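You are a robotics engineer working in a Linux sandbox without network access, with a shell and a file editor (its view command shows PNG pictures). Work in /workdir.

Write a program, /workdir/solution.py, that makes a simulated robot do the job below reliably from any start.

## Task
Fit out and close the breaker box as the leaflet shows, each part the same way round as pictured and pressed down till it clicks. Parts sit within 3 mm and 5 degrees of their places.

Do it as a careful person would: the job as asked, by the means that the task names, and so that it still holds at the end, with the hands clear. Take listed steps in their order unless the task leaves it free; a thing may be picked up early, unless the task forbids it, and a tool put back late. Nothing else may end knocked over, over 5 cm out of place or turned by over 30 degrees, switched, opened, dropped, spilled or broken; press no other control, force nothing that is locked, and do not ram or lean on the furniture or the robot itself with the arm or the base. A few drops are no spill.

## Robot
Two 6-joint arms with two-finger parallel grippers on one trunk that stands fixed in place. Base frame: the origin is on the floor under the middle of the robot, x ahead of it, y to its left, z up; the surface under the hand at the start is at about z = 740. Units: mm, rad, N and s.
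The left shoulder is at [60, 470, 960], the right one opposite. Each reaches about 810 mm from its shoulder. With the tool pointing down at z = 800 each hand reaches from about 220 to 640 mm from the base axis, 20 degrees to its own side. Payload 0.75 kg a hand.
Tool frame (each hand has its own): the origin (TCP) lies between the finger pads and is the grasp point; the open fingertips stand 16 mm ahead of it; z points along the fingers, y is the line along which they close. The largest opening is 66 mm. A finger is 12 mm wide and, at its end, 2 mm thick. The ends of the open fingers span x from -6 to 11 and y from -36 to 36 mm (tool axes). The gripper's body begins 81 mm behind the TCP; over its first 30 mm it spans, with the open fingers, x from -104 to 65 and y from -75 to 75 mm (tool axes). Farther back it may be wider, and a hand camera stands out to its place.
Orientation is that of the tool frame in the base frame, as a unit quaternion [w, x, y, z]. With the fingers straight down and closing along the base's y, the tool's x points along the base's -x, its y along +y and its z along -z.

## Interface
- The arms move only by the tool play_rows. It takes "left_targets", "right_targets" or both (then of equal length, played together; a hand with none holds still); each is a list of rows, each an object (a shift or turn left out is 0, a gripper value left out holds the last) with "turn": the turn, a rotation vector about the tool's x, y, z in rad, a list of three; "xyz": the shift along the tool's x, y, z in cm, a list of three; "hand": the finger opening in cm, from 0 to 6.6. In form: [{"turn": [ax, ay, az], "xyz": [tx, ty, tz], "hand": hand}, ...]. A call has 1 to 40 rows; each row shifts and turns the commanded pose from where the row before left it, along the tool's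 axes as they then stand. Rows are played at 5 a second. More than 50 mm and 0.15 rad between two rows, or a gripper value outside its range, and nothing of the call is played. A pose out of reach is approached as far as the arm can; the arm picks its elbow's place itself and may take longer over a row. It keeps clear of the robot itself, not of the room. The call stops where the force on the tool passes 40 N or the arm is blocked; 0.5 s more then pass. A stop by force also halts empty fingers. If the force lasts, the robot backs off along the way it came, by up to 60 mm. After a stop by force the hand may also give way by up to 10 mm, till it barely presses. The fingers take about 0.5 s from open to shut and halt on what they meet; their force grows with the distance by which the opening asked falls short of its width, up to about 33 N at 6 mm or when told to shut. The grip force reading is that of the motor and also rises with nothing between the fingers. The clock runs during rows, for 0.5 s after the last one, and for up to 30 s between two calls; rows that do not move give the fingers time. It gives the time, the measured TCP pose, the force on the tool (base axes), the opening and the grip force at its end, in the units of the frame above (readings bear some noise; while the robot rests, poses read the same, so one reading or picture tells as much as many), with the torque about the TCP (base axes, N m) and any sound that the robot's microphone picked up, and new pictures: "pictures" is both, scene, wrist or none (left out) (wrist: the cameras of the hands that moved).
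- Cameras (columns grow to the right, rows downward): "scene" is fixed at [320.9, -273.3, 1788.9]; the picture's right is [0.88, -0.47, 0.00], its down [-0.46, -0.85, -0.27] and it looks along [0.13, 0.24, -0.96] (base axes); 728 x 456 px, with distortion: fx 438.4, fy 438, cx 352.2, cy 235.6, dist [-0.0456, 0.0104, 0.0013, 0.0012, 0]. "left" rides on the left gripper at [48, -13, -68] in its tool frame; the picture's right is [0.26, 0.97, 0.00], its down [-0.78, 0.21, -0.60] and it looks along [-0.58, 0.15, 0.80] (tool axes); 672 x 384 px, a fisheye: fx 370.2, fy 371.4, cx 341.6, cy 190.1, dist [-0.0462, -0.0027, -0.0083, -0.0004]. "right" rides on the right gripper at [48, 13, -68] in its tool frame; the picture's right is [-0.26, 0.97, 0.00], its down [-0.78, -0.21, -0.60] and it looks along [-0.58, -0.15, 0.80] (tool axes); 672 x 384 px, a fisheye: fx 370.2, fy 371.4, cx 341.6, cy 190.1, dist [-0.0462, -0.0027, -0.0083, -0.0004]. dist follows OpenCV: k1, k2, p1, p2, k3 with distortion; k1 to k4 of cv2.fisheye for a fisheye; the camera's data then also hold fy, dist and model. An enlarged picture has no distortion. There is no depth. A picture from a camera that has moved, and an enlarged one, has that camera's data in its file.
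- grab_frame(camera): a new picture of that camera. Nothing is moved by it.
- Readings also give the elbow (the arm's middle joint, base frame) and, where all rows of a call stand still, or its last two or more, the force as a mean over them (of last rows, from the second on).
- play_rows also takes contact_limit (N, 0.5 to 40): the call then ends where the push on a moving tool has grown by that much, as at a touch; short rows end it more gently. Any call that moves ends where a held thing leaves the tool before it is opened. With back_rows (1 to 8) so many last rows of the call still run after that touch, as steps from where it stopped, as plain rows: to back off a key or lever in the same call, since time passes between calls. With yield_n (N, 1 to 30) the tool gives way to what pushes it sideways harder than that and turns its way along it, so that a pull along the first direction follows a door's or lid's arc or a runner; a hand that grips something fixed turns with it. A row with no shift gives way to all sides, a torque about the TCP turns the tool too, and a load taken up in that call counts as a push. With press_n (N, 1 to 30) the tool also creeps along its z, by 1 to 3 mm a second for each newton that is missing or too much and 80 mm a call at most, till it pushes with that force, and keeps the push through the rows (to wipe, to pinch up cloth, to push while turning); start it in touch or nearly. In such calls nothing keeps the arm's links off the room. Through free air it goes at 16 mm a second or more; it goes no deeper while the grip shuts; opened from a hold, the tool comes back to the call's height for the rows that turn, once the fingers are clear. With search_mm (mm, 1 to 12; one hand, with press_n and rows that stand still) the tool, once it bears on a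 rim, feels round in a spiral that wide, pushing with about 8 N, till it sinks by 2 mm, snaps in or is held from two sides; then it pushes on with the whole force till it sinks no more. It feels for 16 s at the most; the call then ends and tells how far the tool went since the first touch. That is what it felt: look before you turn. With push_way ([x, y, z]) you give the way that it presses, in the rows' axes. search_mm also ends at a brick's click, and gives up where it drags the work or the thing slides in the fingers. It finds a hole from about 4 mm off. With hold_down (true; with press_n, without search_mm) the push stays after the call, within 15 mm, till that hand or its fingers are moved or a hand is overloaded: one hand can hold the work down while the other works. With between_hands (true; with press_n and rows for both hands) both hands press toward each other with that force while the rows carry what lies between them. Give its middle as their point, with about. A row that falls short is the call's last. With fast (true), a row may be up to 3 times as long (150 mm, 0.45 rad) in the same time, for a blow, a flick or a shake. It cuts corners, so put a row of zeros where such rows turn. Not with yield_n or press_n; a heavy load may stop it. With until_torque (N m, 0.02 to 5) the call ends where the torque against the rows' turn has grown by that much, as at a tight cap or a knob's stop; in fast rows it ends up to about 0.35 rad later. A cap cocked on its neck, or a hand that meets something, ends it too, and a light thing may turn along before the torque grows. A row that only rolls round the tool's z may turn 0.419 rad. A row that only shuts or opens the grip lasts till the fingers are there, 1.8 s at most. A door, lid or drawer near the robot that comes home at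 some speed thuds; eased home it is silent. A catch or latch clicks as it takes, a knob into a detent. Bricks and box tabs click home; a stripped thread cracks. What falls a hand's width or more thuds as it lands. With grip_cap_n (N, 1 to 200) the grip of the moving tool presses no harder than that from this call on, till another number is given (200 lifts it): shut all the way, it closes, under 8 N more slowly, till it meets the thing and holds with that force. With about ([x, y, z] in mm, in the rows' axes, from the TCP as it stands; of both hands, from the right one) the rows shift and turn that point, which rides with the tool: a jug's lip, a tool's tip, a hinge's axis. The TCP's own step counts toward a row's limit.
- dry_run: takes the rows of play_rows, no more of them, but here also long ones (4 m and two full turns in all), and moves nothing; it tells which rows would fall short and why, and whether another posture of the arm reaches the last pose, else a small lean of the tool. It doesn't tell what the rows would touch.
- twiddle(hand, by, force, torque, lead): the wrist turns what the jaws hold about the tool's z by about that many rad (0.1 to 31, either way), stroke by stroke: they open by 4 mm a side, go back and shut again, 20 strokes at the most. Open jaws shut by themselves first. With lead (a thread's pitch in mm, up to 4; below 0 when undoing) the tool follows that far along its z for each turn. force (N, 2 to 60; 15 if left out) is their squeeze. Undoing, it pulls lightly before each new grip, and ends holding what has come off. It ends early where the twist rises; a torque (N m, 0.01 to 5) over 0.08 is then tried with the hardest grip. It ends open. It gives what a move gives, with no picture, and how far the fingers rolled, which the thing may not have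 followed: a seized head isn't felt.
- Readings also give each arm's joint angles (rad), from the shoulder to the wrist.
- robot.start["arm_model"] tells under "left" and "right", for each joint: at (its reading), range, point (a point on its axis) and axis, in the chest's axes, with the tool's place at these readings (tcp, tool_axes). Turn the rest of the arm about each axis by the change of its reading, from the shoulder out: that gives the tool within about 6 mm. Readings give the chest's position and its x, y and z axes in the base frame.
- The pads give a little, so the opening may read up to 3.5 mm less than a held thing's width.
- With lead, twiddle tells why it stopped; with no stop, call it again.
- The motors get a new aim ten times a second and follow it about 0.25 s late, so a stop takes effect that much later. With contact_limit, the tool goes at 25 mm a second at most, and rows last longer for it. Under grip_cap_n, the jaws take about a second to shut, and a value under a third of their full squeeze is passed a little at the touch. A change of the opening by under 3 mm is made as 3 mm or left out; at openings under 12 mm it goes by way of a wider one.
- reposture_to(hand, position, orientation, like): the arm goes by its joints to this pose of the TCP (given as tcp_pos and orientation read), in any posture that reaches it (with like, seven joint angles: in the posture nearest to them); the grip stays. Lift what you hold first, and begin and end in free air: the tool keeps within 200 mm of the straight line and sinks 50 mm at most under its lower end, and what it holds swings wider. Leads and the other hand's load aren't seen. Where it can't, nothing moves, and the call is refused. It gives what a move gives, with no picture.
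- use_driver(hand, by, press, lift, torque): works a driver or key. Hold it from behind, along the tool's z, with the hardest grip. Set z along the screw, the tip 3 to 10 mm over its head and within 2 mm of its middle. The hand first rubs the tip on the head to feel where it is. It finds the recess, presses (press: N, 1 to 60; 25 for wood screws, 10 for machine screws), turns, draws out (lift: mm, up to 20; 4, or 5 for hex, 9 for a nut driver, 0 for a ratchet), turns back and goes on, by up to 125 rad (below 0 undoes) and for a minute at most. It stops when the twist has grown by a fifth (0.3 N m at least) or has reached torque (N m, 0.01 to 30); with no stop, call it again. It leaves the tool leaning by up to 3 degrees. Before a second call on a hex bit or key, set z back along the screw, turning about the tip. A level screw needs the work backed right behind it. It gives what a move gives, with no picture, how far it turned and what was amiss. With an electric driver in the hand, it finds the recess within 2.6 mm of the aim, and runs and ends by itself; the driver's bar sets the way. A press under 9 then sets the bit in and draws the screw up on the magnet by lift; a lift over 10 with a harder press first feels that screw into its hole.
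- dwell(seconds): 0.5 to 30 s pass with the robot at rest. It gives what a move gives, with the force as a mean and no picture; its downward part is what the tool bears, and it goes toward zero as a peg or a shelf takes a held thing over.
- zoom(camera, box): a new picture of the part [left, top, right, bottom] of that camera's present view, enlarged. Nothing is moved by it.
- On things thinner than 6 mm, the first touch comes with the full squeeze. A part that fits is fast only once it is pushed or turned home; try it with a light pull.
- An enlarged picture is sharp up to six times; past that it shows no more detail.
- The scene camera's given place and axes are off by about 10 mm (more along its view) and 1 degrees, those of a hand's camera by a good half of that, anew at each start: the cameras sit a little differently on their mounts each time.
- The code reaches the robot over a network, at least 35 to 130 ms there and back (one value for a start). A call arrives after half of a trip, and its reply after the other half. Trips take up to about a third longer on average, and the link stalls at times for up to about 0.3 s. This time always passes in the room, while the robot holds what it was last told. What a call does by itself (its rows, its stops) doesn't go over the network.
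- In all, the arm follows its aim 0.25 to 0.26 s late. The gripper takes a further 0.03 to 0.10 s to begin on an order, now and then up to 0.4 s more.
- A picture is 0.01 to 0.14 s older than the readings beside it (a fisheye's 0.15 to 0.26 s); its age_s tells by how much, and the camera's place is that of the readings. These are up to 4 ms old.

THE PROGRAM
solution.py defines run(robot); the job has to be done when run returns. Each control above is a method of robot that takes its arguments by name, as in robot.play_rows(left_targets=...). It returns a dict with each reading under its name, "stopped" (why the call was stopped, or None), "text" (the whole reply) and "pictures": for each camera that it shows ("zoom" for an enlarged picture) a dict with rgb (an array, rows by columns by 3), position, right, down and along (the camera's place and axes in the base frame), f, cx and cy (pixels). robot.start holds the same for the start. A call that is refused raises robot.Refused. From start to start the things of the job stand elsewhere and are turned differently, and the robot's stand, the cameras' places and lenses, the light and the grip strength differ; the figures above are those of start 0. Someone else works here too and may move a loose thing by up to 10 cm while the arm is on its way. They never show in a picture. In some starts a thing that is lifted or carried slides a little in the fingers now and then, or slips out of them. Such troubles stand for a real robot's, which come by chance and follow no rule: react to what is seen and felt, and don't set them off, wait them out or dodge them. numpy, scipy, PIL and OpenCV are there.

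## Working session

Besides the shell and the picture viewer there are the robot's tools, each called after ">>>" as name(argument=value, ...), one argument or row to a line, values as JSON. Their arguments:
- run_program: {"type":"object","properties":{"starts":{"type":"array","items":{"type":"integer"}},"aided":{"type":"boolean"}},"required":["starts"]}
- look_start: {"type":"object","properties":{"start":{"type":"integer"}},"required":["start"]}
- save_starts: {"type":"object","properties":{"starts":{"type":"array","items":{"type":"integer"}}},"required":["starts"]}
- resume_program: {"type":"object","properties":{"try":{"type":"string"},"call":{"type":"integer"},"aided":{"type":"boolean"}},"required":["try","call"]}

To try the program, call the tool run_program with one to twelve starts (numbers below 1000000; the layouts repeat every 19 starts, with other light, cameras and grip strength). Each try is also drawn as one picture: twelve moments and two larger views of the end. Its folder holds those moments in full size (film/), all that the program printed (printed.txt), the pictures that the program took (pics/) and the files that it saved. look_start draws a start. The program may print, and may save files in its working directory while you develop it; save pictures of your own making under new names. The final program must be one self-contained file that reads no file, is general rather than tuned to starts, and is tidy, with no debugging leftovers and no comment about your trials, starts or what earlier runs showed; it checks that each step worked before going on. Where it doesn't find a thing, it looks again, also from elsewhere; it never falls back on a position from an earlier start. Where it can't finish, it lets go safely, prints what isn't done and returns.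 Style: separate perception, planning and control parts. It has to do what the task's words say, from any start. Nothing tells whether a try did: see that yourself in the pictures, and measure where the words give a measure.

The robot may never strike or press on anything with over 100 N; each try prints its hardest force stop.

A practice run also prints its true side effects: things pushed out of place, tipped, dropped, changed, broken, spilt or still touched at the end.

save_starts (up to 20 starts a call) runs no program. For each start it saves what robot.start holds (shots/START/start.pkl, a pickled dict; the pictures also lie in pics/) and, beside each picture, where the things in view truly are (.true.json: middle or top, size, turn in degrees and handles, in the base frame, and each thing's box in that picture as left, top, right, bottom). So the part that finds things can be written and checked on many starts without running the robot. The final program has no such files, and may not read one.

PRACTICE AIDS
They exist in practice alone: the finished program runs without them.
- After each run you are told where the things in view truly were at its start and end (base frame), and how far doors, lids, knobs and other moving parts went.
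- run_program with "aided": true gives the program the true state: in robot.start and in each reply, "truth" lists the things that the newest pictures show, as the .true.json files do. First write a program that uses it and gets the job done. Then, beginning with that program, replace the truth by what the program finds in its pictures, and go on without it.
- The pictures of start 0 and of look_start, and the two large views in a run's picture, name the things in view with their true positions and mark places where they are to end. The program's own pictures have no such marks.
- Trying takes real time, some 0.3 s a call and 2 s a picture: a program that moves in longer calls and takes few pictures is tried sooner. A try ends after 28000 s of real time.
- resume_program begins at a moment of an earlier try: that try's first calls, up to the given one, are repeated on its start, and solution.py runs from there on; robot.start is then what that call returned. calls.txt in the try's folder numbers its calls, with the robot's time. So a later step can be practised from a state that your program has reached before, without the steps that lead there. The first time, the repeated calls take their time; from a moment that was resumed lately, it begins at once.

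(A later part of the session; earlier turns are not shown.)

View /workdir/tmp/sc0.png

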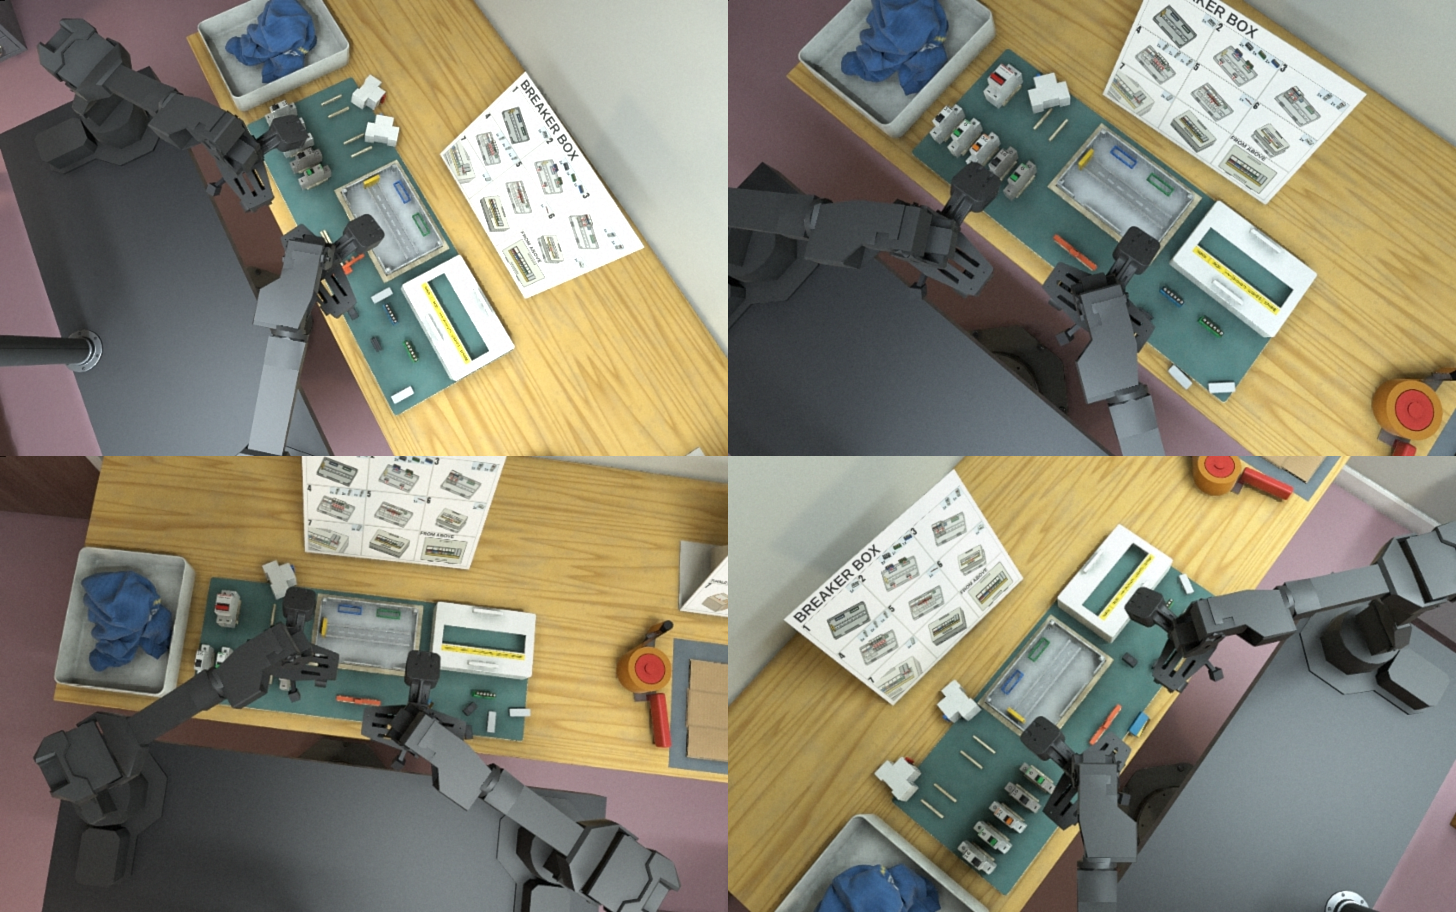

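View /workdir/tmp/sc1.png

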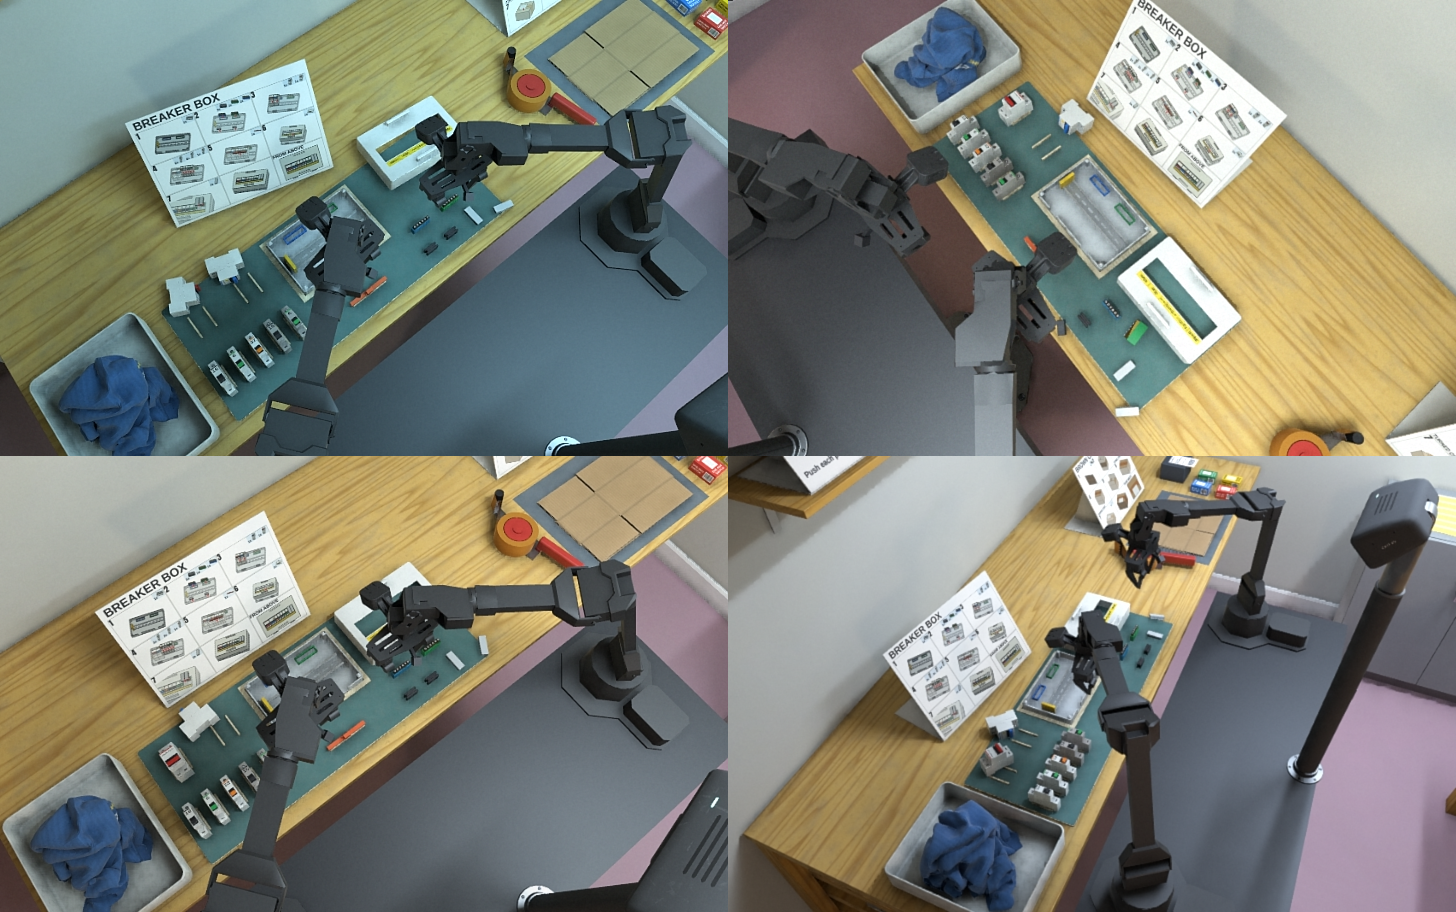

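```bash
cd /workdir; python3 -c "
import json,pickle
home={}
for s in range(19):
    th={}
    for c in ['scene','left','right']:
        for t in json.load(open(f'shots/{s}/pics/000_{c}.true.json'))['things']:
            th[(t['name'],tuple(t['centre']))]=t
    b=[t for t in th.values() if t['name']=='breaker box board'][0]
    print('---',s,b['centre'],b['yaw'],len(th))
    for t in th.values():
        rel=(t['centre'][0]-b['centre'][0],t['centre'][1]-b['centre'][1],t['centre'][2])
        if t['yaw']==-90 and t['tilt']==0:
            home.setdefault((t['name'],rel),[]).append(s)
        else: print('  ',t['name'],rel,t['yaw'],t['tilt'],t['foot_top_z'])
for k,v in sorted(home.items()): print(k,v)
"

```

```text
--- 0 [490.0, -30.0, 748.0] -90.0 16
   cable entry (-137.0, -159.0, 755.0) -87.0 90 [748.0, 762.0]
   red-lever main switch (172.0, 323.0, 764.0) 0.0 94 [737.0, 790.0]
   blue-lever safety switch (152.0, 220.0, 766.0) 5.0 90 [748.0, 784.0]
   comb busbar (-101.0, -59.0, 755.0) 6.0 91 [747.0, 764.0]
   blanking plate (-56.0, -157.0, 754.0) 91.0 0 [748.0, 760.0]
--- 1 [540.0, 20.0, 748.0] -90.0 16
   cable entry (-165.0, -61.0, 753.0) -163.0 96 [740.0, 767.0]
   blue-lever safety switch (127.0, 266.0, 766.0) 29.0 90 [748.0, 784.0]
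   blanking plate (-173.0, -311.0, 746.0) 173.0 0 [740.0, 752.0]
   blanking plate (-139.0, -385.0, 754.0) 41.0 0 [748.0, 760.0]
--- 2 [440.0, -30.0, 748.0] -90.0 16
   neutral bar (-109.0, -158.0, 754.0) -26.0 90 [748.0, 760.0]
   cable entry (-97.0, -271.0, 755.0) 138.0 90 [748.0, 762.0]
   cable entry (-154.0, -272.0, 755.0) 13.0 90 [748.0, 762.0]
   blue-lever safety switch (172.0, 225.0, 764.0) 0.0 95 [737.0, 791.0]
   blanking plate (-91.0, -392.0, 754.0) -172.0 0 [748.0, 760.0]
--- 3 [490.0, -30.0, 748.0] -90.0 16
   neutral bar (-169.0, -47.0, 750.0) -88.0 115 [738.0, 762.0]
   cable entry (-66.0, -153.0, 755.0) 176.0 90 [748.0, 762.0]
   red-lever main switch (170.0, 350.0, 764.0) 0.0 89 [740.0, 789.0]
   blue-lever safety switch (177.0, 165.0, 763.0) 0.0 92 [739.0, 788.0]
   blanking plate (-62.0, -387.0, 754.0) -123.0 0 [748.0, 760.0]
--- 4 [440.0, 70.0, 748.0] -90.0 16
   red-lever main switch (149.0, 341.0, 766.0) -14.0 90 [748.0, 784.0]
   blue-lever safety switch (140.0, 229.0, 766.0) 47.0 90 [748.0, 784.0]
   front cover (127.0, -338.0, 776.0) -95.0 3 [740.0, 813.0]
   blanking plate (-151.0, -400.0, 754.0) -15.0 0 [748.0, 760.0]
--- 5 [540.0, 20.0, 748.0] -90.0 16
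   earth bar (-49.0, -278.0, 754.0) -167.0 90 [748.0, 760.0]
   cable entry (-172.0, -166.0, 752.0) 56.0 76 [740.0, 763.0]
   blue-lever safety switch (172.0, 230.0, 764.0) 5.0 79 [740.0, 789.0]
   blanking plate (-171.0, -394.0, 751.0) 58.0 14 [739.0, 764.0]
--- 6 [440.0, 70.0, 748.0] -90.0 16
   blue-lever safety switch (138.0, 254.0, 766.0) -8.0 90 [748.0, 784.0]
   blanking plate (-134.0, -407.0, 754.0) -123.0 0 [748.0, 760.0]
--- 7 [440.0, -80.0, 748.0] -90.0 16
   red-lever main switch (102.0, 324.0, 786.0) -32.0 0 [751.0, 822.0]
   blue-lever safety switch (143.0, 211.0, 766.0) 35.0 90 [748.0, 784.0]
   blanking plate (-98.0, -416.0, 752.0) -61.0 23 [739.0, 765.0]
--- 8 [540.0, 70.0, 748.0] -90.0 16
   cable entry (-147.0, -156.0, 755.0) 0.0 90 [748.0, 762.0]
   cable entry (-176.0, -97.0, 750.0) -66.0 120 [740.0, 761.0]
   red-lever main switch (146.0, 285.0, 766.0) -38.0 90 [748.0, 784.0]
   blue-lever safety switch (169.0, 200.0, 764.0) 0.0 99 [737.0, 792.0]
   blanking plate (-140.0, -431.0, 749.0) 91.0 90 [740.0, 758.0]
--- 9 [540.0, 20.0, 748.0] -90.0 16
   neutral bar (-74.0, -157.0, 754.0) -16.0 90 [748.0, 760.0]
   cable entry (-173.0, -98.0, 747.0) 84.0 90 [740.0, 754.0]
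   cable entry (-130.0, -273.0, 755.0) 151.0 90 [748.0, 762.0]
   red-lever main switch (149.0, 349.0, 766.0) -9.0 90 [748.0, 784.0]
   blue-lever safety switch (143.0, 216.0, 766.0) -12.0 90 [748.0, 784.0]
   front cover (128.0, -292.0, 778.0) -95.0 0 [748.0, 808.0]
   blanking plate (-133.0, -421.0, 751.0) -147.0 15 [739.0, 764.0]
--- 10 [490.0, 20.0, 748.0] -90.0 16
   red-lever main switch (137.0, 361.0, 766.0) 55.0 90 [748.0, 784.0]
   blue-lever safety switch (81.0, 187.0, 786.0) 21.0 4 [748.0, 825.0]
   blanking plate (-142.0, -404.0, 754.0) -105.0 0 [748.0, 760.0]
--- 11 [540.0, 20.0, 748.0] -90.0 16
   earth bar (-68.0, -258.0, 754.0) -177.0 90 [748.0, 760.0]
   cable entry (-139.0, -56.0, 755.0) -86.0 90 [748.0, 762.0]
   cable entry (-131.0, -173.0, 755.0) 166.0 90 [748.0, 762.0]
   blue-lever safety switch (161.0, 343.0, 766.0) -6.0 90 [748.0, 784.0]
   blanking plate (-100.0, -392.0, 754.0) -9.0 0 [748.0, 760.0]
--- 12 [540.0, -30.0, 748.0] -90.0 16
   cable entry (-65.0, -47.0, 755.0) -164.0 90 [748.0, 762.0]
   cable entry (-174.0, -122.0, 747.0) 88.0 90 [740.0, 754.0]
   red-lever main switch (158.0, 317.0, 766.0) 0.0 80 [740.0, 793.0]
   blue-lever safety switch (161.0, 227.0, 766.0) 0.0 86 [740.0, 792.0]
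   blanking plate (-145.0, -423.0, 751.0) -6.0 13 [739.0, 763.0]
--- 13 [490.0, 70.0, 748.0] -90.0 16
   earth bar (-63.0, -271.0, 754.0) -173.0 90 [748.0, 760.0]
   cable entry (-180.0, -325.0, 747.0) 110.0 90 [740.0, 754.0]
   red-lever main switch (173.0, 306.0, 764.0) 0.0 90 [740.0, 788.0]
   blue-lever safety switch (186.0, 120.0, 762.0) 6.0 82 [740.0, 785.0]
   comb busbar (-168.0, -199.0, 747.0) -89.0 92 [740.0, 754.0]
--- 14 [440.0, -30.0, 748.0] -90.0 16
   earth bar (-112.0, -152.0, 754.0) -9.0 90 [748.0, 760.0]
   cable entry (-158.0, -51.0, 755.0) -51.0 90 [748.0, 762.0]
   red-lever main switch (138.0, 346.0, 766.0) 21.0 90 [748.0, 784.0]
   blue-lever safety switch (148.0, 192.0, 766.0) 7.0 90 [748.0, 784.0]
   blanking plate (-97.0, -395.0, 754.0) 134.0 0 [748.0, 760.0]
--- 15 [490.0, 20.0, 748.0] -90.0 16
   earth bar (-95.0, -264.0, 754.0) 7.0 90 [748.0, 760.0]
   cable entry (-171.0, -267.0, 752.0) 39.0 80 [740.0, 764.0]
   red-lever main switch (168.0, 334.0, 764.0) 0.0 97 [736.0, 793.0]
   blanking plate (-171.0, -422.0, 746.0) 8.0 0 [740.0, 752.0]
--- 16 [590.0, 70.0, 748.0] -90.0 16
   cable entry (-152.0, -168.0, 755.0) -36.0 90 [748.0, 762.0]
   red-lever main switch (148.0, 311.0, 766.0) -4.0 90 [748.0, 784.0]
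   blue-lever safety switch (148.0, 223.0, 766.0) 13.0 90 [748.0, 784.0]
   blanking plate (-101.0, -413.0, 753.0) -65.0 30 [739.0, 767.0]
--- 17 [540.0, 70.0, 748.0] -90.0 16
   neutral bar (-171.0, -233.0, 750.0) -83.0 111 [738.0, 762.0]
   cable entry (-175.0, -168.0, 751.0) -164.0 94 [740.0, 763.0]
   red-lever main switch (129.0, 304.0, 766.0) 50.0 90 [748.0, 784.0]
   blue-lever safety switch (182.0, 204.0, 763.0) 0.0 94 [738.0, 788.0]
   blanking plate (-116.0, -419.0, 750.0) 85.0 42 [739.0, 760.0]
--- 18 [490.0, 20.0, 748.0] -90.0 16
   cable entry (-111.0, -161.0, 755.0) 128.0 90 [748.0, 762.0]
   cable entry (-174.0, -161.0, 752.0) -36.0 98 [740.0, 763.0]
   red-lever main switch (98.0, 287.0, 766.0) -94.0 90 [748.0, 784.0]
   blanking plate (-94.0, -412.0, 754.0) 20.0 20 [739.0, 768.0]
('black-lever breaker', (-65.0, 230.0, 783.0)) [0, 1, 2, 3, 4, 5, 6, 7, 8, 9, 10, 11, 12, 13, 14, 15, 16, 17, 18]
('black-lever breaker', (-65.0, 380.0, 783.0)) [0, 1, 2, 3, 4, 5, 6, 7, 8, 9, 10, 11, 12, 13, 14, 15, 16, 17, 18]
('blanking plate', (-122.0, -375.0, 754.0)) [0, 13]
('blanking plate', (-122.0, -325.0, 754.0)) [2, 3, 4, 5, 6, 7, 8, 9, 10, 11, 12, 13, 14, 15, 16, 17, 18]
('blue-lever safety switch', (75.0, 215.0, 783.0)) [15, 18]
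('breaker box board', (0.0, 0.0, 748.0)) [0, 1, 2, 3, 4, 5, 6, 7, 8, 9, 10, 11, 12, 13, 14, 15, 16, 17, 18]
('cable entry', (-122.0, -250.0, 757.0)) [0, 4, 6, 7, 10, 14, 16, 17]
('cable entry', (-122.0, -185.0, 757.0)) [1, 3, 4, 5, 6, 7, 10, 13, 15]
('comb busbar', (-112.0, 0.0, 763.0)) [1, 2, 3, 4, 5, 6, 8, 9, 11, 12, 14, 15, 16, 17, 18]
('comb busbar', (-111.0, 0.0, 763.0)) [7, 10]
('earth bar', (-60.0, -300.0, 763.0)) [0, 1, 2, 3, 4, 6, 7, 8, 9, 10, 12, 16, 17, 18]
('front cover', (70.0, -280.0, 778.0)) [0, 1, 2, 3, 5, 6, 7, 8, 10, 11, 12, 13, 14, 15, 16, 17, 18]
('green-lever breaker', (-65.0, 180.0, 783.0)) [0, 1, 2, 3, 4, 5, 6, 7, 8, 9, 10, 11, 12, 13, 14, 15, 16, 17, 18]
('green-lever breaker', (-65.0, 330.0, 783.0)) [0, 1, 2, 3, 4, 5, 6, 7, 8, 9, 10, 11, 12, 13, 14, 15, 16, 17, 18]
('neutral bar', (-60.0, -205.0, 763.0)) [0, 1, 4, 5, 6, 7, 8, 10, 11, 12, 13, 14, 15, 16, 18]
('orange-lever breaker', (-65.0, 280.0, 783.0)) [0, 1, 2, 3, 4, 5, 6, 7, 8, 9, 10, 11, 12, 13, 14, 15, 16, 17, 18]
('red-lever main switch', (75.0, 345.0, 783.0)) [1, 2, 5, 6, 11]
```

View /workdir/tmp/sc2.png

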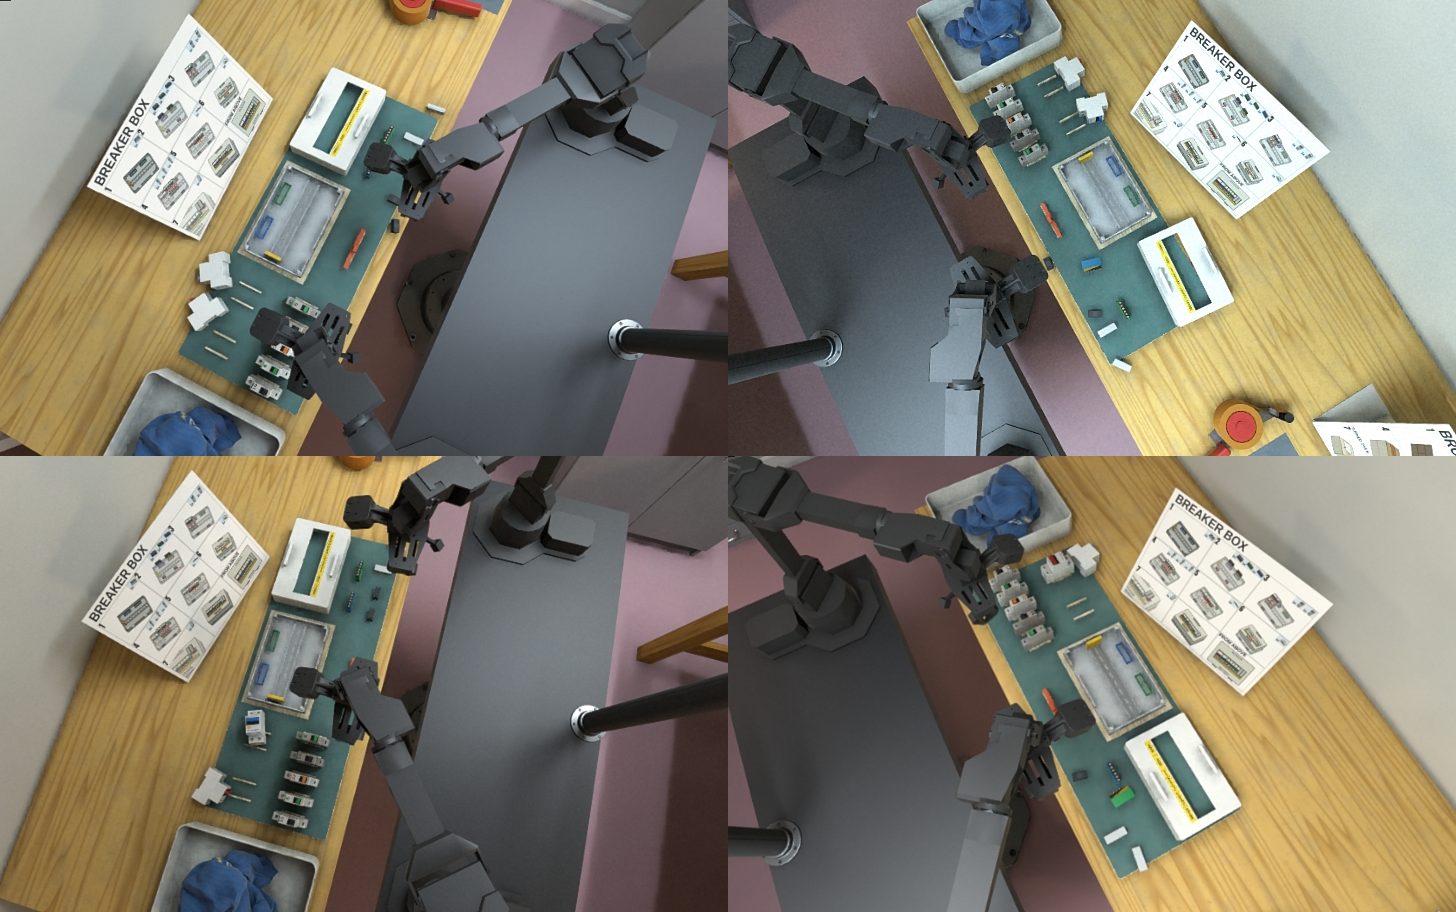

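View /workdir/tmp/sc3.png

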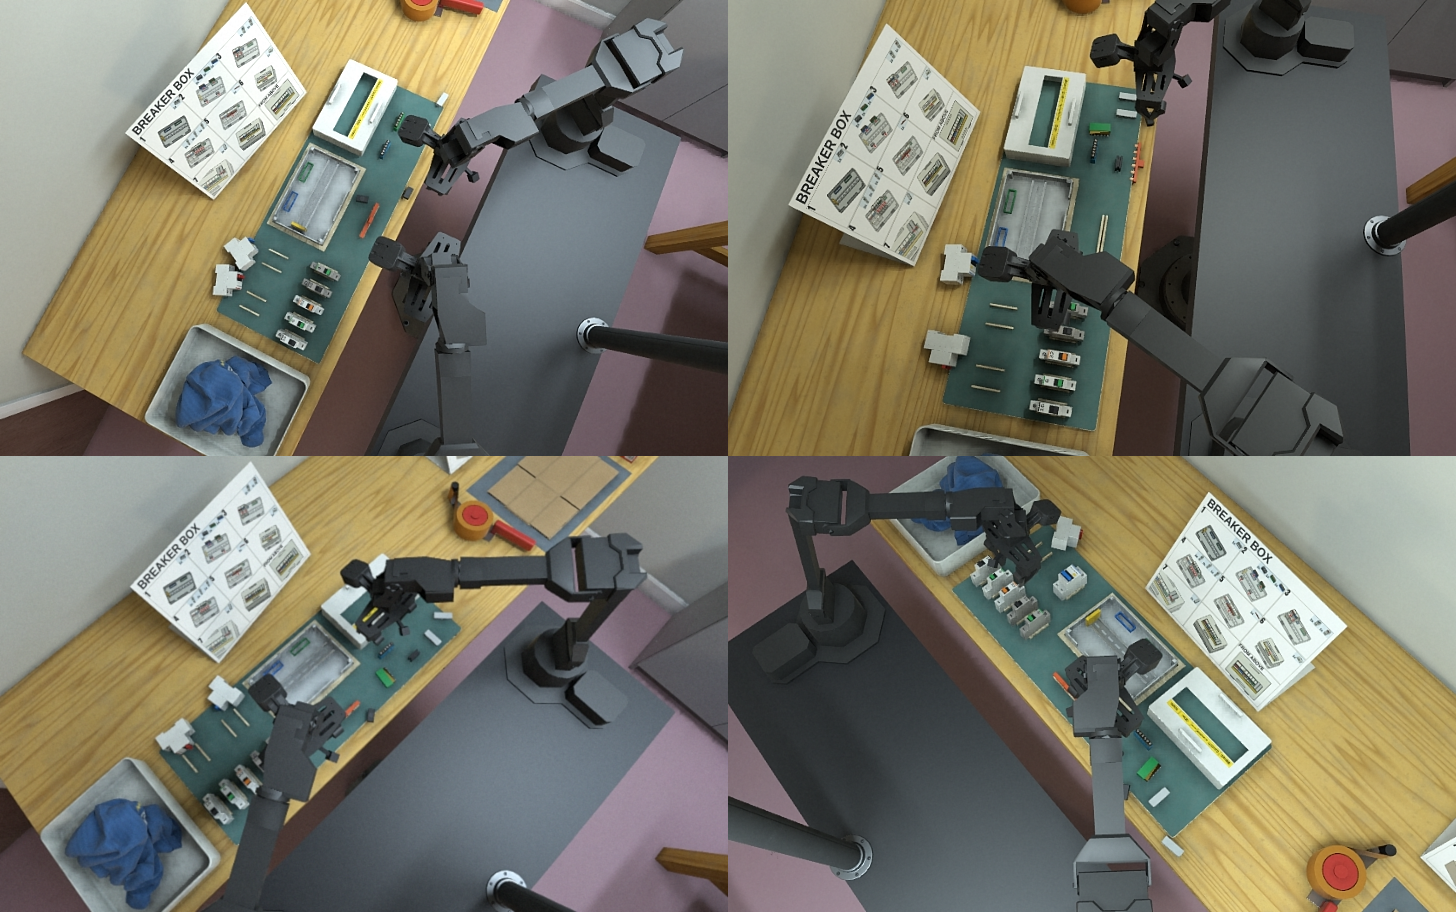

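```bash
cd /workdir; cat > solution.py <<'EOF'
import numpy as np
def run(robot):
    print(robot.start.get('truth'))
    for box in ([95,50,315,255],[100,100,200,180],[170,75,270,155],[215,55,315,135],[115,150,215,230],[170,125,270,205],[225,100,325,180],[135,190,235,260],[190,160,290,240],[240,135,320,200]):
        r=robot.zoom(camera='scene',box=box)
        p=r['pictures']['zoom']
        print({a:(b if a!='rgb' else b.shape) for a,b in p.items()})
    print(r['text'])
    print([k for k in r])
    print(dir(robot))
EOF
```

```text
(no output)
```

>>> run_program(
  starts=[6],
  aided=true,
)

```text
start 6: the program ran to its end; ended at 1 s after 10 calls; force stops 0; side effects: none; picture: runs/002_start6/film.png
truly, at the start (base frame, mm): neutral bar middle [380.0, -135.0, 763.0], turned -90.0 degrees; earth bar middle [380.0, -230.0, 763.0], turned -90.0 degrees; cable entry middle [318.0, -115.0, 757.0], turned -90.0 degrees; cable entry middle [318.0, -180.0, 757.0], turned -90.0 degrees; red-lever main switch middle [515.0, 415.0, 783.0], turned -90.0 degrees; blue-lever safety switch middle [578.0, 324.0, 766.0], turned -8.0 degrees; orange-lever breaker middle [375.0, 350.0, 783.0], turned -90.0 degrees; black-lever breaker middle [375.0, 450.0, 783.0], turned -90.0 degrees; black-lever breaker middle [375.0, 300.0, 783.0], turned -90.0 degrees; green-lever breaker middle [375.0, 400.0, 783.0], turned -90.0 degrees; green-lever breaker middle [375.0, 250.0, 783.0], turned -90.0 degrees; comb busbar middle [328.0, 70.0, 763.0], turned -90.0 degrees; front cover middle [510.0, -210.0, 778.0], turned -90.0 degrees; blanking plate middle [318.0, -255.0, 754.0], turned -90.0 degrees; blanking plate middle [306.0, -337.0, 754.0],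 turned -123.0 degrees; breaker box board middle [440.0, 70.0, 748.0], turned -90.0 degrees
truly, at the end (base frame, mm): neutral bar middle [380.0, -135.0, 763.0], turned -90.0 degrees; earth bar middle [380.0, -230.0, 763.0], turned -90.0 degrees; cable entry middle [318.0, -115.0, 757.0], turned -90.0 degrees; cable entry middle [318.0, -180.0, 757.0], turned -90.0 degrees; red-lever main switch middle [515.0, 415.0, 783.0], turned -90.0 degrees; blue-lever safety switch middle [578.0, 324.0, 766.0], turned -8.0 degrees; orange-lever breaker middle [375.0, 350.0, 783.0], turned -90.0 degrees; black-lever breaker middle [375.0, 450.0, 783.0], turned -90.0 degrees; black-lever breaker middle [375.0, 300.0, 783.0], turned -90.0 degrees; green-lever breaker middle [375.0, 400.0, 783.0], turned -90.0 degrees; green-lever breaker middle [375.0, 250.0, 783.0], turned -90.0 degrees; comb busbar middle [328.0, 70.0, 763.0], turned -90.0 degrees; front cover middle [510.0, -210.0, 778.0], turned -90.0 degrees; blanking plate middle [318.0, -255.0, 754.0], turned -90.0 degrees; blanking plate middle [306.0, -337.0, 754.0], turned -123.0 degrees; breaker box board middle [440.0, 70.0, 748.0], turned -90.0 degrees
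f': 3358.5, 'cx': 1106.3, 'cy': 904.3, 'age_s': 0.04, 'rgb': (453, 728, 3)}
{'position': array([  10.5,  321.5, 2096.9]), 'right': array([-0.6203, -0.7843,  0.    ]), 'down': array([-0.7347,  0.5811, -0.3501]), 'along': array([ 0.2746, -0.2172, -0.9367]), 'f': 3354.9, 'cx': 852.8, 'cy': 1015.0, 'age_s': 0.017, 'rgb': (453, 728, 3)}
{'position': array([  10.5,  321.5, 2096.9]), 'right': array([-0.6203, -0.7843,  0.    ]), 'down': array([-0.7347,  0.5811, -0.3501]), 'along': array([ 0.2746, -0.2172, -0.9367]), 'f': 3376.3, 'cx': 1420.5, 'cy': 485.0, 'age_s': 0.037, 'rgb': (453, 728, 3)}
{'position': array([  10.5,  321.5, 2096.9]), 'right': array([-0.6203, -0.7843,  0.    ]), 'down': array([-0.7347,  0.5811, -0.3501]), 'along': array([ 0.2746, -0.2172, -0.9367]), 'f': 3376.3, 'cx': 1108.8, 'cy': 625.2, 'age_s': 0.024, 'rgb': (453, 728, 3)}
{'position': array([  10.5,  321.5, 2096.9]), 'right': array([-0.6203, -0.7843,  0.    ]), 'down': array([-0.7347,  0.5811, -0.3501]), 'along': array([ 0.2746, -0.2172, -0.9367]), 'f': 3379.9, 'cx': 799.3, 'cy': 765.8, 'age_s': 0.044, 'rgb': (453, 728, 3)}
{'position': array([  10.5,  321.5, 2096.9]), 'right': array([-0.6203, -0.7843,  0.    ]), 'down': array([-0.7347,  0.5811, -0.3501]), 'along': array([ 0.2746, -0.2172, -0.9367]), 'f': 3868.0, 'cx': 1443.4, 'cy': 296.0, 'age_s': 0.021, 'rgb': (453, 728, 3)}
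{'position': array([  10.5,  321.5, 2096.9]), 'right': array([-0.6203, -0.7843,  0.    ]), 'down': array([-0.7347,  0.5811, -0.3501]), 'along': array([ 0.2746, -0.2172, -0.9367]), 'f': 3394.3, 'cx': 998.3, 'cy': 428.7, 'age_s': 0.031, 'rgb': (453, 728, 3)}
{'position': array([  10.5,  321.5, 2096.9]), 'right': array([-0.6203, -0.7843,  0.    ]), 'down': array([-0.7347,  0.5811, -0.3501]), 'along': array([ 0.2746, -0.2172, -0.9367]), 'f': 4171.8, 'cx': 865.4, 'cy': 700.2, 'age_s': 0.041, 'rgb': (453, 728, 3)}
6.92 times; it has an f, cx and cy of its own
['stopped', 'text', '6.92 times; it has an f, cx and cy of its own', 'truth', 'pictures']
['Refused', '__class__', '__copy__', '__deepcopy__', '__delattr__', '__dict__', '__dir__', '__doc__', '__eq__', '__firstlineno__', '__format__', '__ge__', '__getattr__', '__getattribute__', '__getstate__', '__gt__', '__hash__', '__init__', '__init_subclass__', '__le__', '__lt__', '__module__', '__ne__', '__new__', '__reduce__', '__reduce_ex__', '__repr__', '__setattr__', '__sizeof__', '__static_attributes__', '__str__', '__subclasshook__', '__weakref__', '_answer', '_n', 'start']
```

```bash
cd /workdir; ls runs/002_start6 runs/002_start6/pics; cat runs/002_start6/calls.txt; head -c 1500 runs/002_start6/printed.txt; cat > mont.py <<'EOF'
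import sys
from PIL import Image
def mont(files,out,cols=2,scale=1.0):
    ims=[Image.open(f).convert('RGB') for f in files]
    w=max(i.width for i in ims);h=max(i.height for i in ims)
    rows=(len(ims)+cols-1)//cols
    M=Image.new('RGB',(w*cols,h*rows))
    for k,i in enumerate(ims): M.paste(i,(w*(k%cols),h*(k//cols)))
    if scale!=1: M=M.resize((int(M.width*scale),int(M.height*scale)),Image.LANCZOS)
    M.save(out)
if __name__=='__main__':
    mont(sys.argv[4:],sys.argv[1],int(sys.argv[2]),float(sys.argv[3]))
EOF
python3 mont.py tmp/m.png 2 1 $(ls runs/002_start6/pics/*zoom*.png | head -4); python3 mont.py tmp/m2.png 2 1 $(ls runs/002_start6/pics/*zoom*.png | tail -6)
```

```text
runs/002_start6:
calls.txt
film
film.png
pics
printed.txt
solution.py

runs/002_start6/pics:
000_left.json
000_left.png
000_right.json
000_right.png
000_scene.json
000_scene.png
001_zoom.json
001_zoom.png
002_zoom.json
002_zoom.png
003_zoom.json
003_zoom.png
004_zoom.json
004_zoom.png
005_zoom.json
005_zoom.png
006_zoom.json
006_zoom.png
007_zoom.json
007_zoom.png
008_zoom.json
008_zoom.png
009_zoom.json
009_zoom.png
010_zoom.json
010_zoom.png
1 0.1 s zoom
2 0.2 s zoom
3 0.3 s zoom
4 0.4 s zoom
5 0.5 s zoom
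6 0.7 s zoom
7 0.8 s zoom
8 0.9 s zoom
9 1.0 s zoom
10 1.1 s zoom
[{'name': 'neutral bar', 'centre': [380.0, -135.0, 763.0], 'size': [52.0, 12.0, 30.0], 'yaw': -90.0, 'tilt': 0, 'foot_top_z': [748.0, 778.0]}, {'name': 'earth bar', 'centre': [380.0, -230.0, 763.0], 'size': [52.0, 12.0, 30.0], 'yaw': -90.0, 'tilt': 0, 'foot_top_z': [748.0, 778.0]}, {'name': 'cable entry', 'centre': [318.0, -115.0, 757.0], 'size': [34.0, 14.0, 18.0], 'yaw': -90.0, 'tilt': 0, 'foot_top_z': [748.0, 766.0]}, {'name': 'cable entry', 'centre': [318.0, -180.0, 757.0], 'size': [34.0, 14.0, 18.0], 'yaw': -90.0, 'tilt': 0, 'foot_top_z': [748.0, 766.0]}, {'name': 'red-lever main switch', 'centre': [515.0, 415.0, 783.0], 'size': [36.0, 82.0, 71.0], 'yaw': -90.0, 'tilt': 0, 'foot_top_z': [748.0, 819.0]}, {'name': 'blue-lever safety switch', 'centre': [578.0, 324.0, 766.0], 'size': [36.0, 82.0, 71.0], 'yaw': -8.0, 'tilt': 90, 'foot_top_z': [748.0, 784.0]}, {'name': 'orange-lever breaker', 'centre': [375.0, 350.0, 783.0], 'size': [18.0, 82.0, 71.0], 'yaw': -90.0, 'tilt': 0, 'foot_top_z': [748.0, 819.0]}, {'name': 'black-lever breaker', 'centre': [375.0, 450.0, 783.0], 'size': [18.0, 82.0, 71.0], 'yaw': -90.0, 'tilt': 0, 'foot_top_z': [748.0, 819.0]}, {'name': 'black-lever breaker', 'centre': [375.0, 300.0, 783.0], 'size': [18.0, 82.0, 71.0], 'yaw': -90.0, 'tilt': 0, 'foot_top_z': [748.0, 819.0]}, {'name': 'green-lever breaker', 'centre': [375.0, 400.0, 783.0], 'size': [18.0, 82.0, 71.0], 'yaw': -90.0, 'tilt': 0, 'foot_top_z': [748.0, 819.0]}, {'name': 'green-lever breaker',
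```

View /workdir/tmp/m.png

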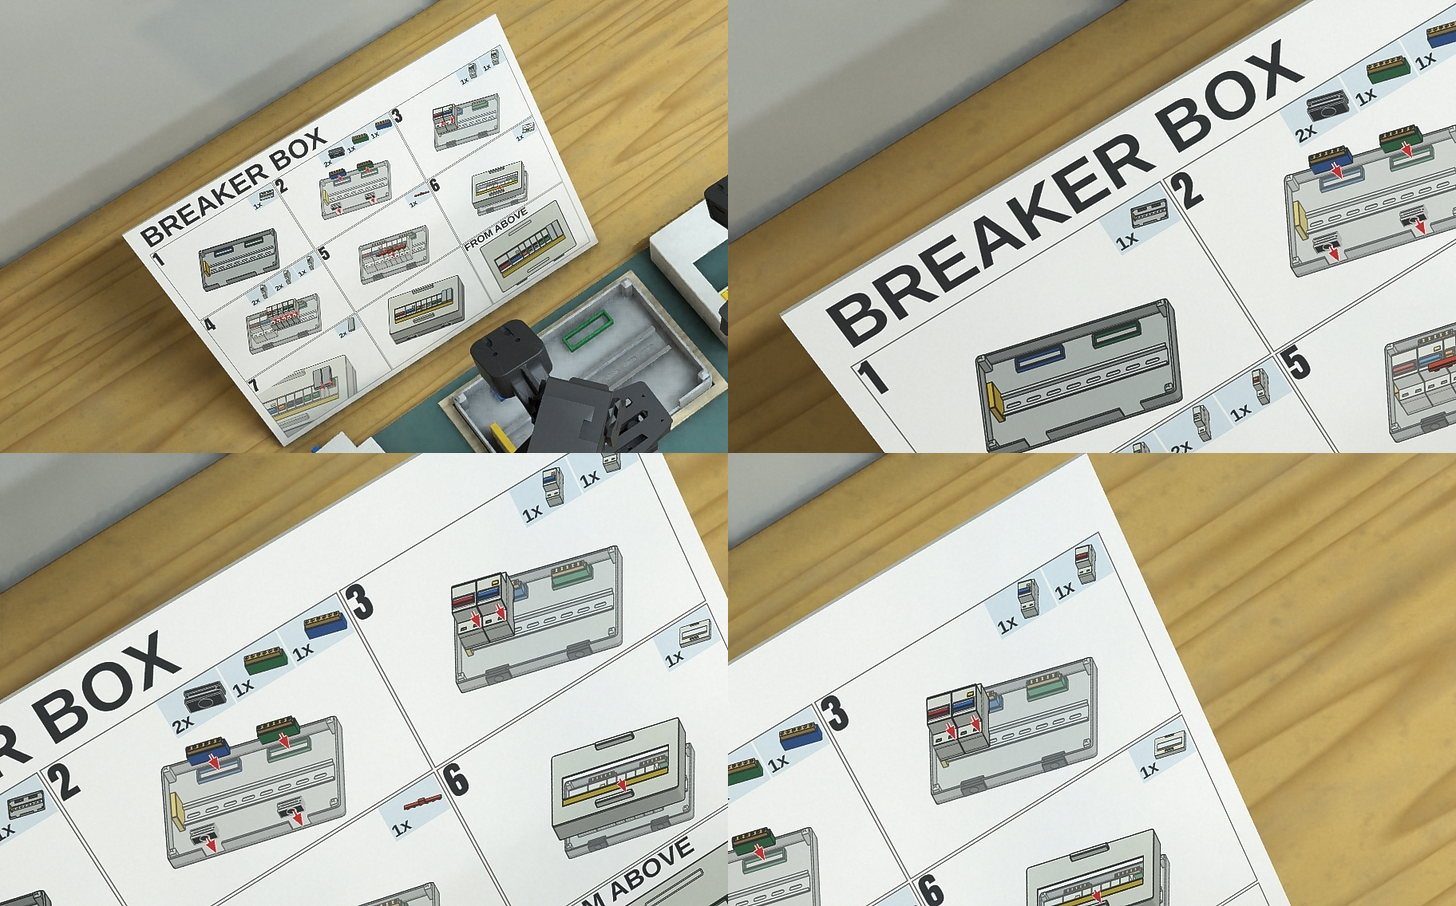

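View /workdir/tmp/m2.png

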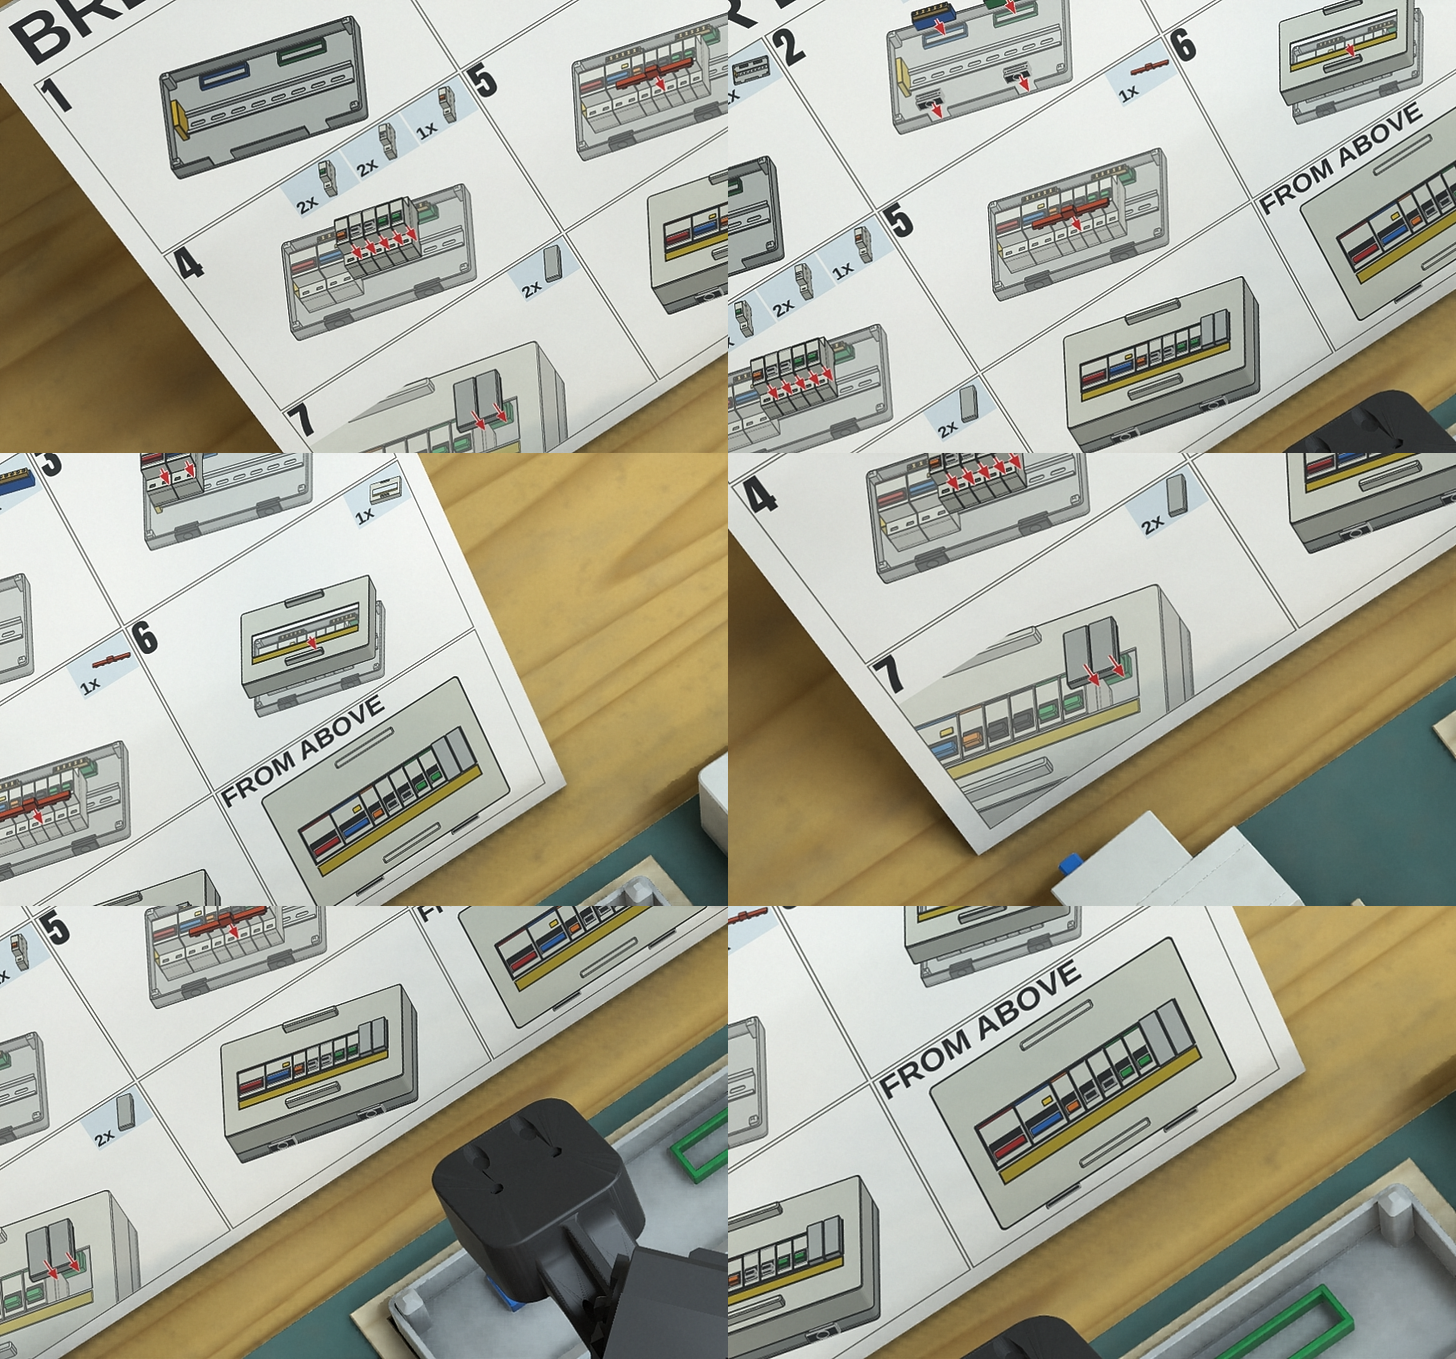

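```bash
cd /workdir
cat > base0.py <<'EOF'
import numpy as np, pickle
from scipy.spatial.transform import Rotation as Rot
def T(R=np.eye(3),p=(0,0,0)):
    M=np.eye(4);M[:3,:3]=R;M[:3,3]=p;return M
def rv(v): return Rot.from_rotvec(v).as_matrix()
DOWN=np.diag([-1.,1,-1])
def tool(p,yaw=0,pitch=0,roll=0):
    return T(rv([0,0,np.radians(yaw)])@rv([0,-np.radians(pitch),0])@rv([np.radians(roll),0,0])@DOWN,p)
def read(r,h):
    w,x,y,z=r[h+'_orientation']
    return T(Rot.from_quat([x,y,z,w]).as_matrix(),r[h+'_tcp_pos'])
class Arms:
    def __init__(s,robot):
        s.robot=robot; s.cmd={h:read(robot.start,h) for h in('left','right')}; s.log=[]
    def rows(s,h,G,n=None,hand=None):
        A=s.cmd[h]; w=Rot.from_matrix(A[:3,:3].T@G[:3,:3]).as_rotvec(); d=G[:3,3]-A[:3,3]
        n=n or int(max(1,np.ceil(np.linalg.norm(d)/35),np.ceil(np.linalg.norm(w)/0.13)))
        out=[];R=A[:3,:3]
        for i in range(n):
            row={'xyz':list(R.T@d/n/10),'turn':list(w/n)}
            if hand is not None: row['hand']=hand/10
            out.append(row);R=R@rv(w/n)
        return out
    def move(s,h,G,hand=None,n=None,**kw):
        r=s.robot.play_rows(**{h+'_targets':s.rows(h,G,n,hand)},**kw); s.cmd[h]=G.copy()
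        M=read(r,h)
        print(h,'t',r['t'],'cmd',G[:3,3].round(1),'err',(M[:3,3]-G[:3,3]).round(1),np.degrees(Rot.from_matrix(M[:3,:3]@G[:3,:3].T).as_rotvec()).round(1),'F',r[h+'_contact_force'],'w',r[h+'_gripper_width'],r['stopped'])
        s.log.append(r); s.last=r
        return r
EOF
cat base0.py > solution.py; cat >> solution.py <<'EOF'
import time
def run(robot):
    A=Arms(robot)
    t=time.time()
    A.move('right',tool([300,-350,1000]))
    print(time.time()-t)
    r=A.move('left',tool([450,70,900]),pictures='both'); print(r['text'])
    print(time.time()-t)
    for box in ([0,0,336,192],[336,0,672,192],[168,96,504,288],[168,0,504,192]):
        p=robot.zoom(camera='left',box=box)['pictures']['zoom']
        print({a:(b if a!='rgb' else b.shape) for a,b in p.items()})
    print(time.time()-t)
    A.move('left',tool([450,70,900]))
    A.move('left',tool([450,70,900]),hand=0,pictures='wrist')
    A.move('left',tool([450,70,900]),hand=20,pictures='wrist')
    A.move('left',tool([460,120,830]),hand=66,pictures='wrist')
    A.move('left',tool([460,40,830]),pictures='wrist')
    A.move('left',tool([400,120,800],pitch=50),pictures='wrist')
    A.move('left',tool([400,40,800],pitch=50),pictures='wrist')
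    r=A.move('left',tool([500,70,830],pitch=40),pictures='wrist'); print(r['text'])
    A.move('left',tool([375,280,860]),pictures='wrist')
    A.move('left',tool([540,360,860]),pictures='wrist')
    A.move('left',tool([330,70,820]),pictures='wrist')
    A.move('left',tool([300,70,790],pitch=60),pictures='wrist')
    A.move('left',tool([300,350,1000]))
    A.move('right',tool([340,-140,820]),pictures='wrist')
    A.move('right',tool([300,-140,800],pitch=60),pictures='wrist')
    A.move('right',tool([320,-290,810]),pictures='wrist')
    A.move('right',tool([480,-210,900]),pictures='both')
    print(robot.dry_run(right_targets=[{'xyz':[-30,20,0]}])['text'])
    print(time.time()-t)
EOF
```

```text
(no output)
```

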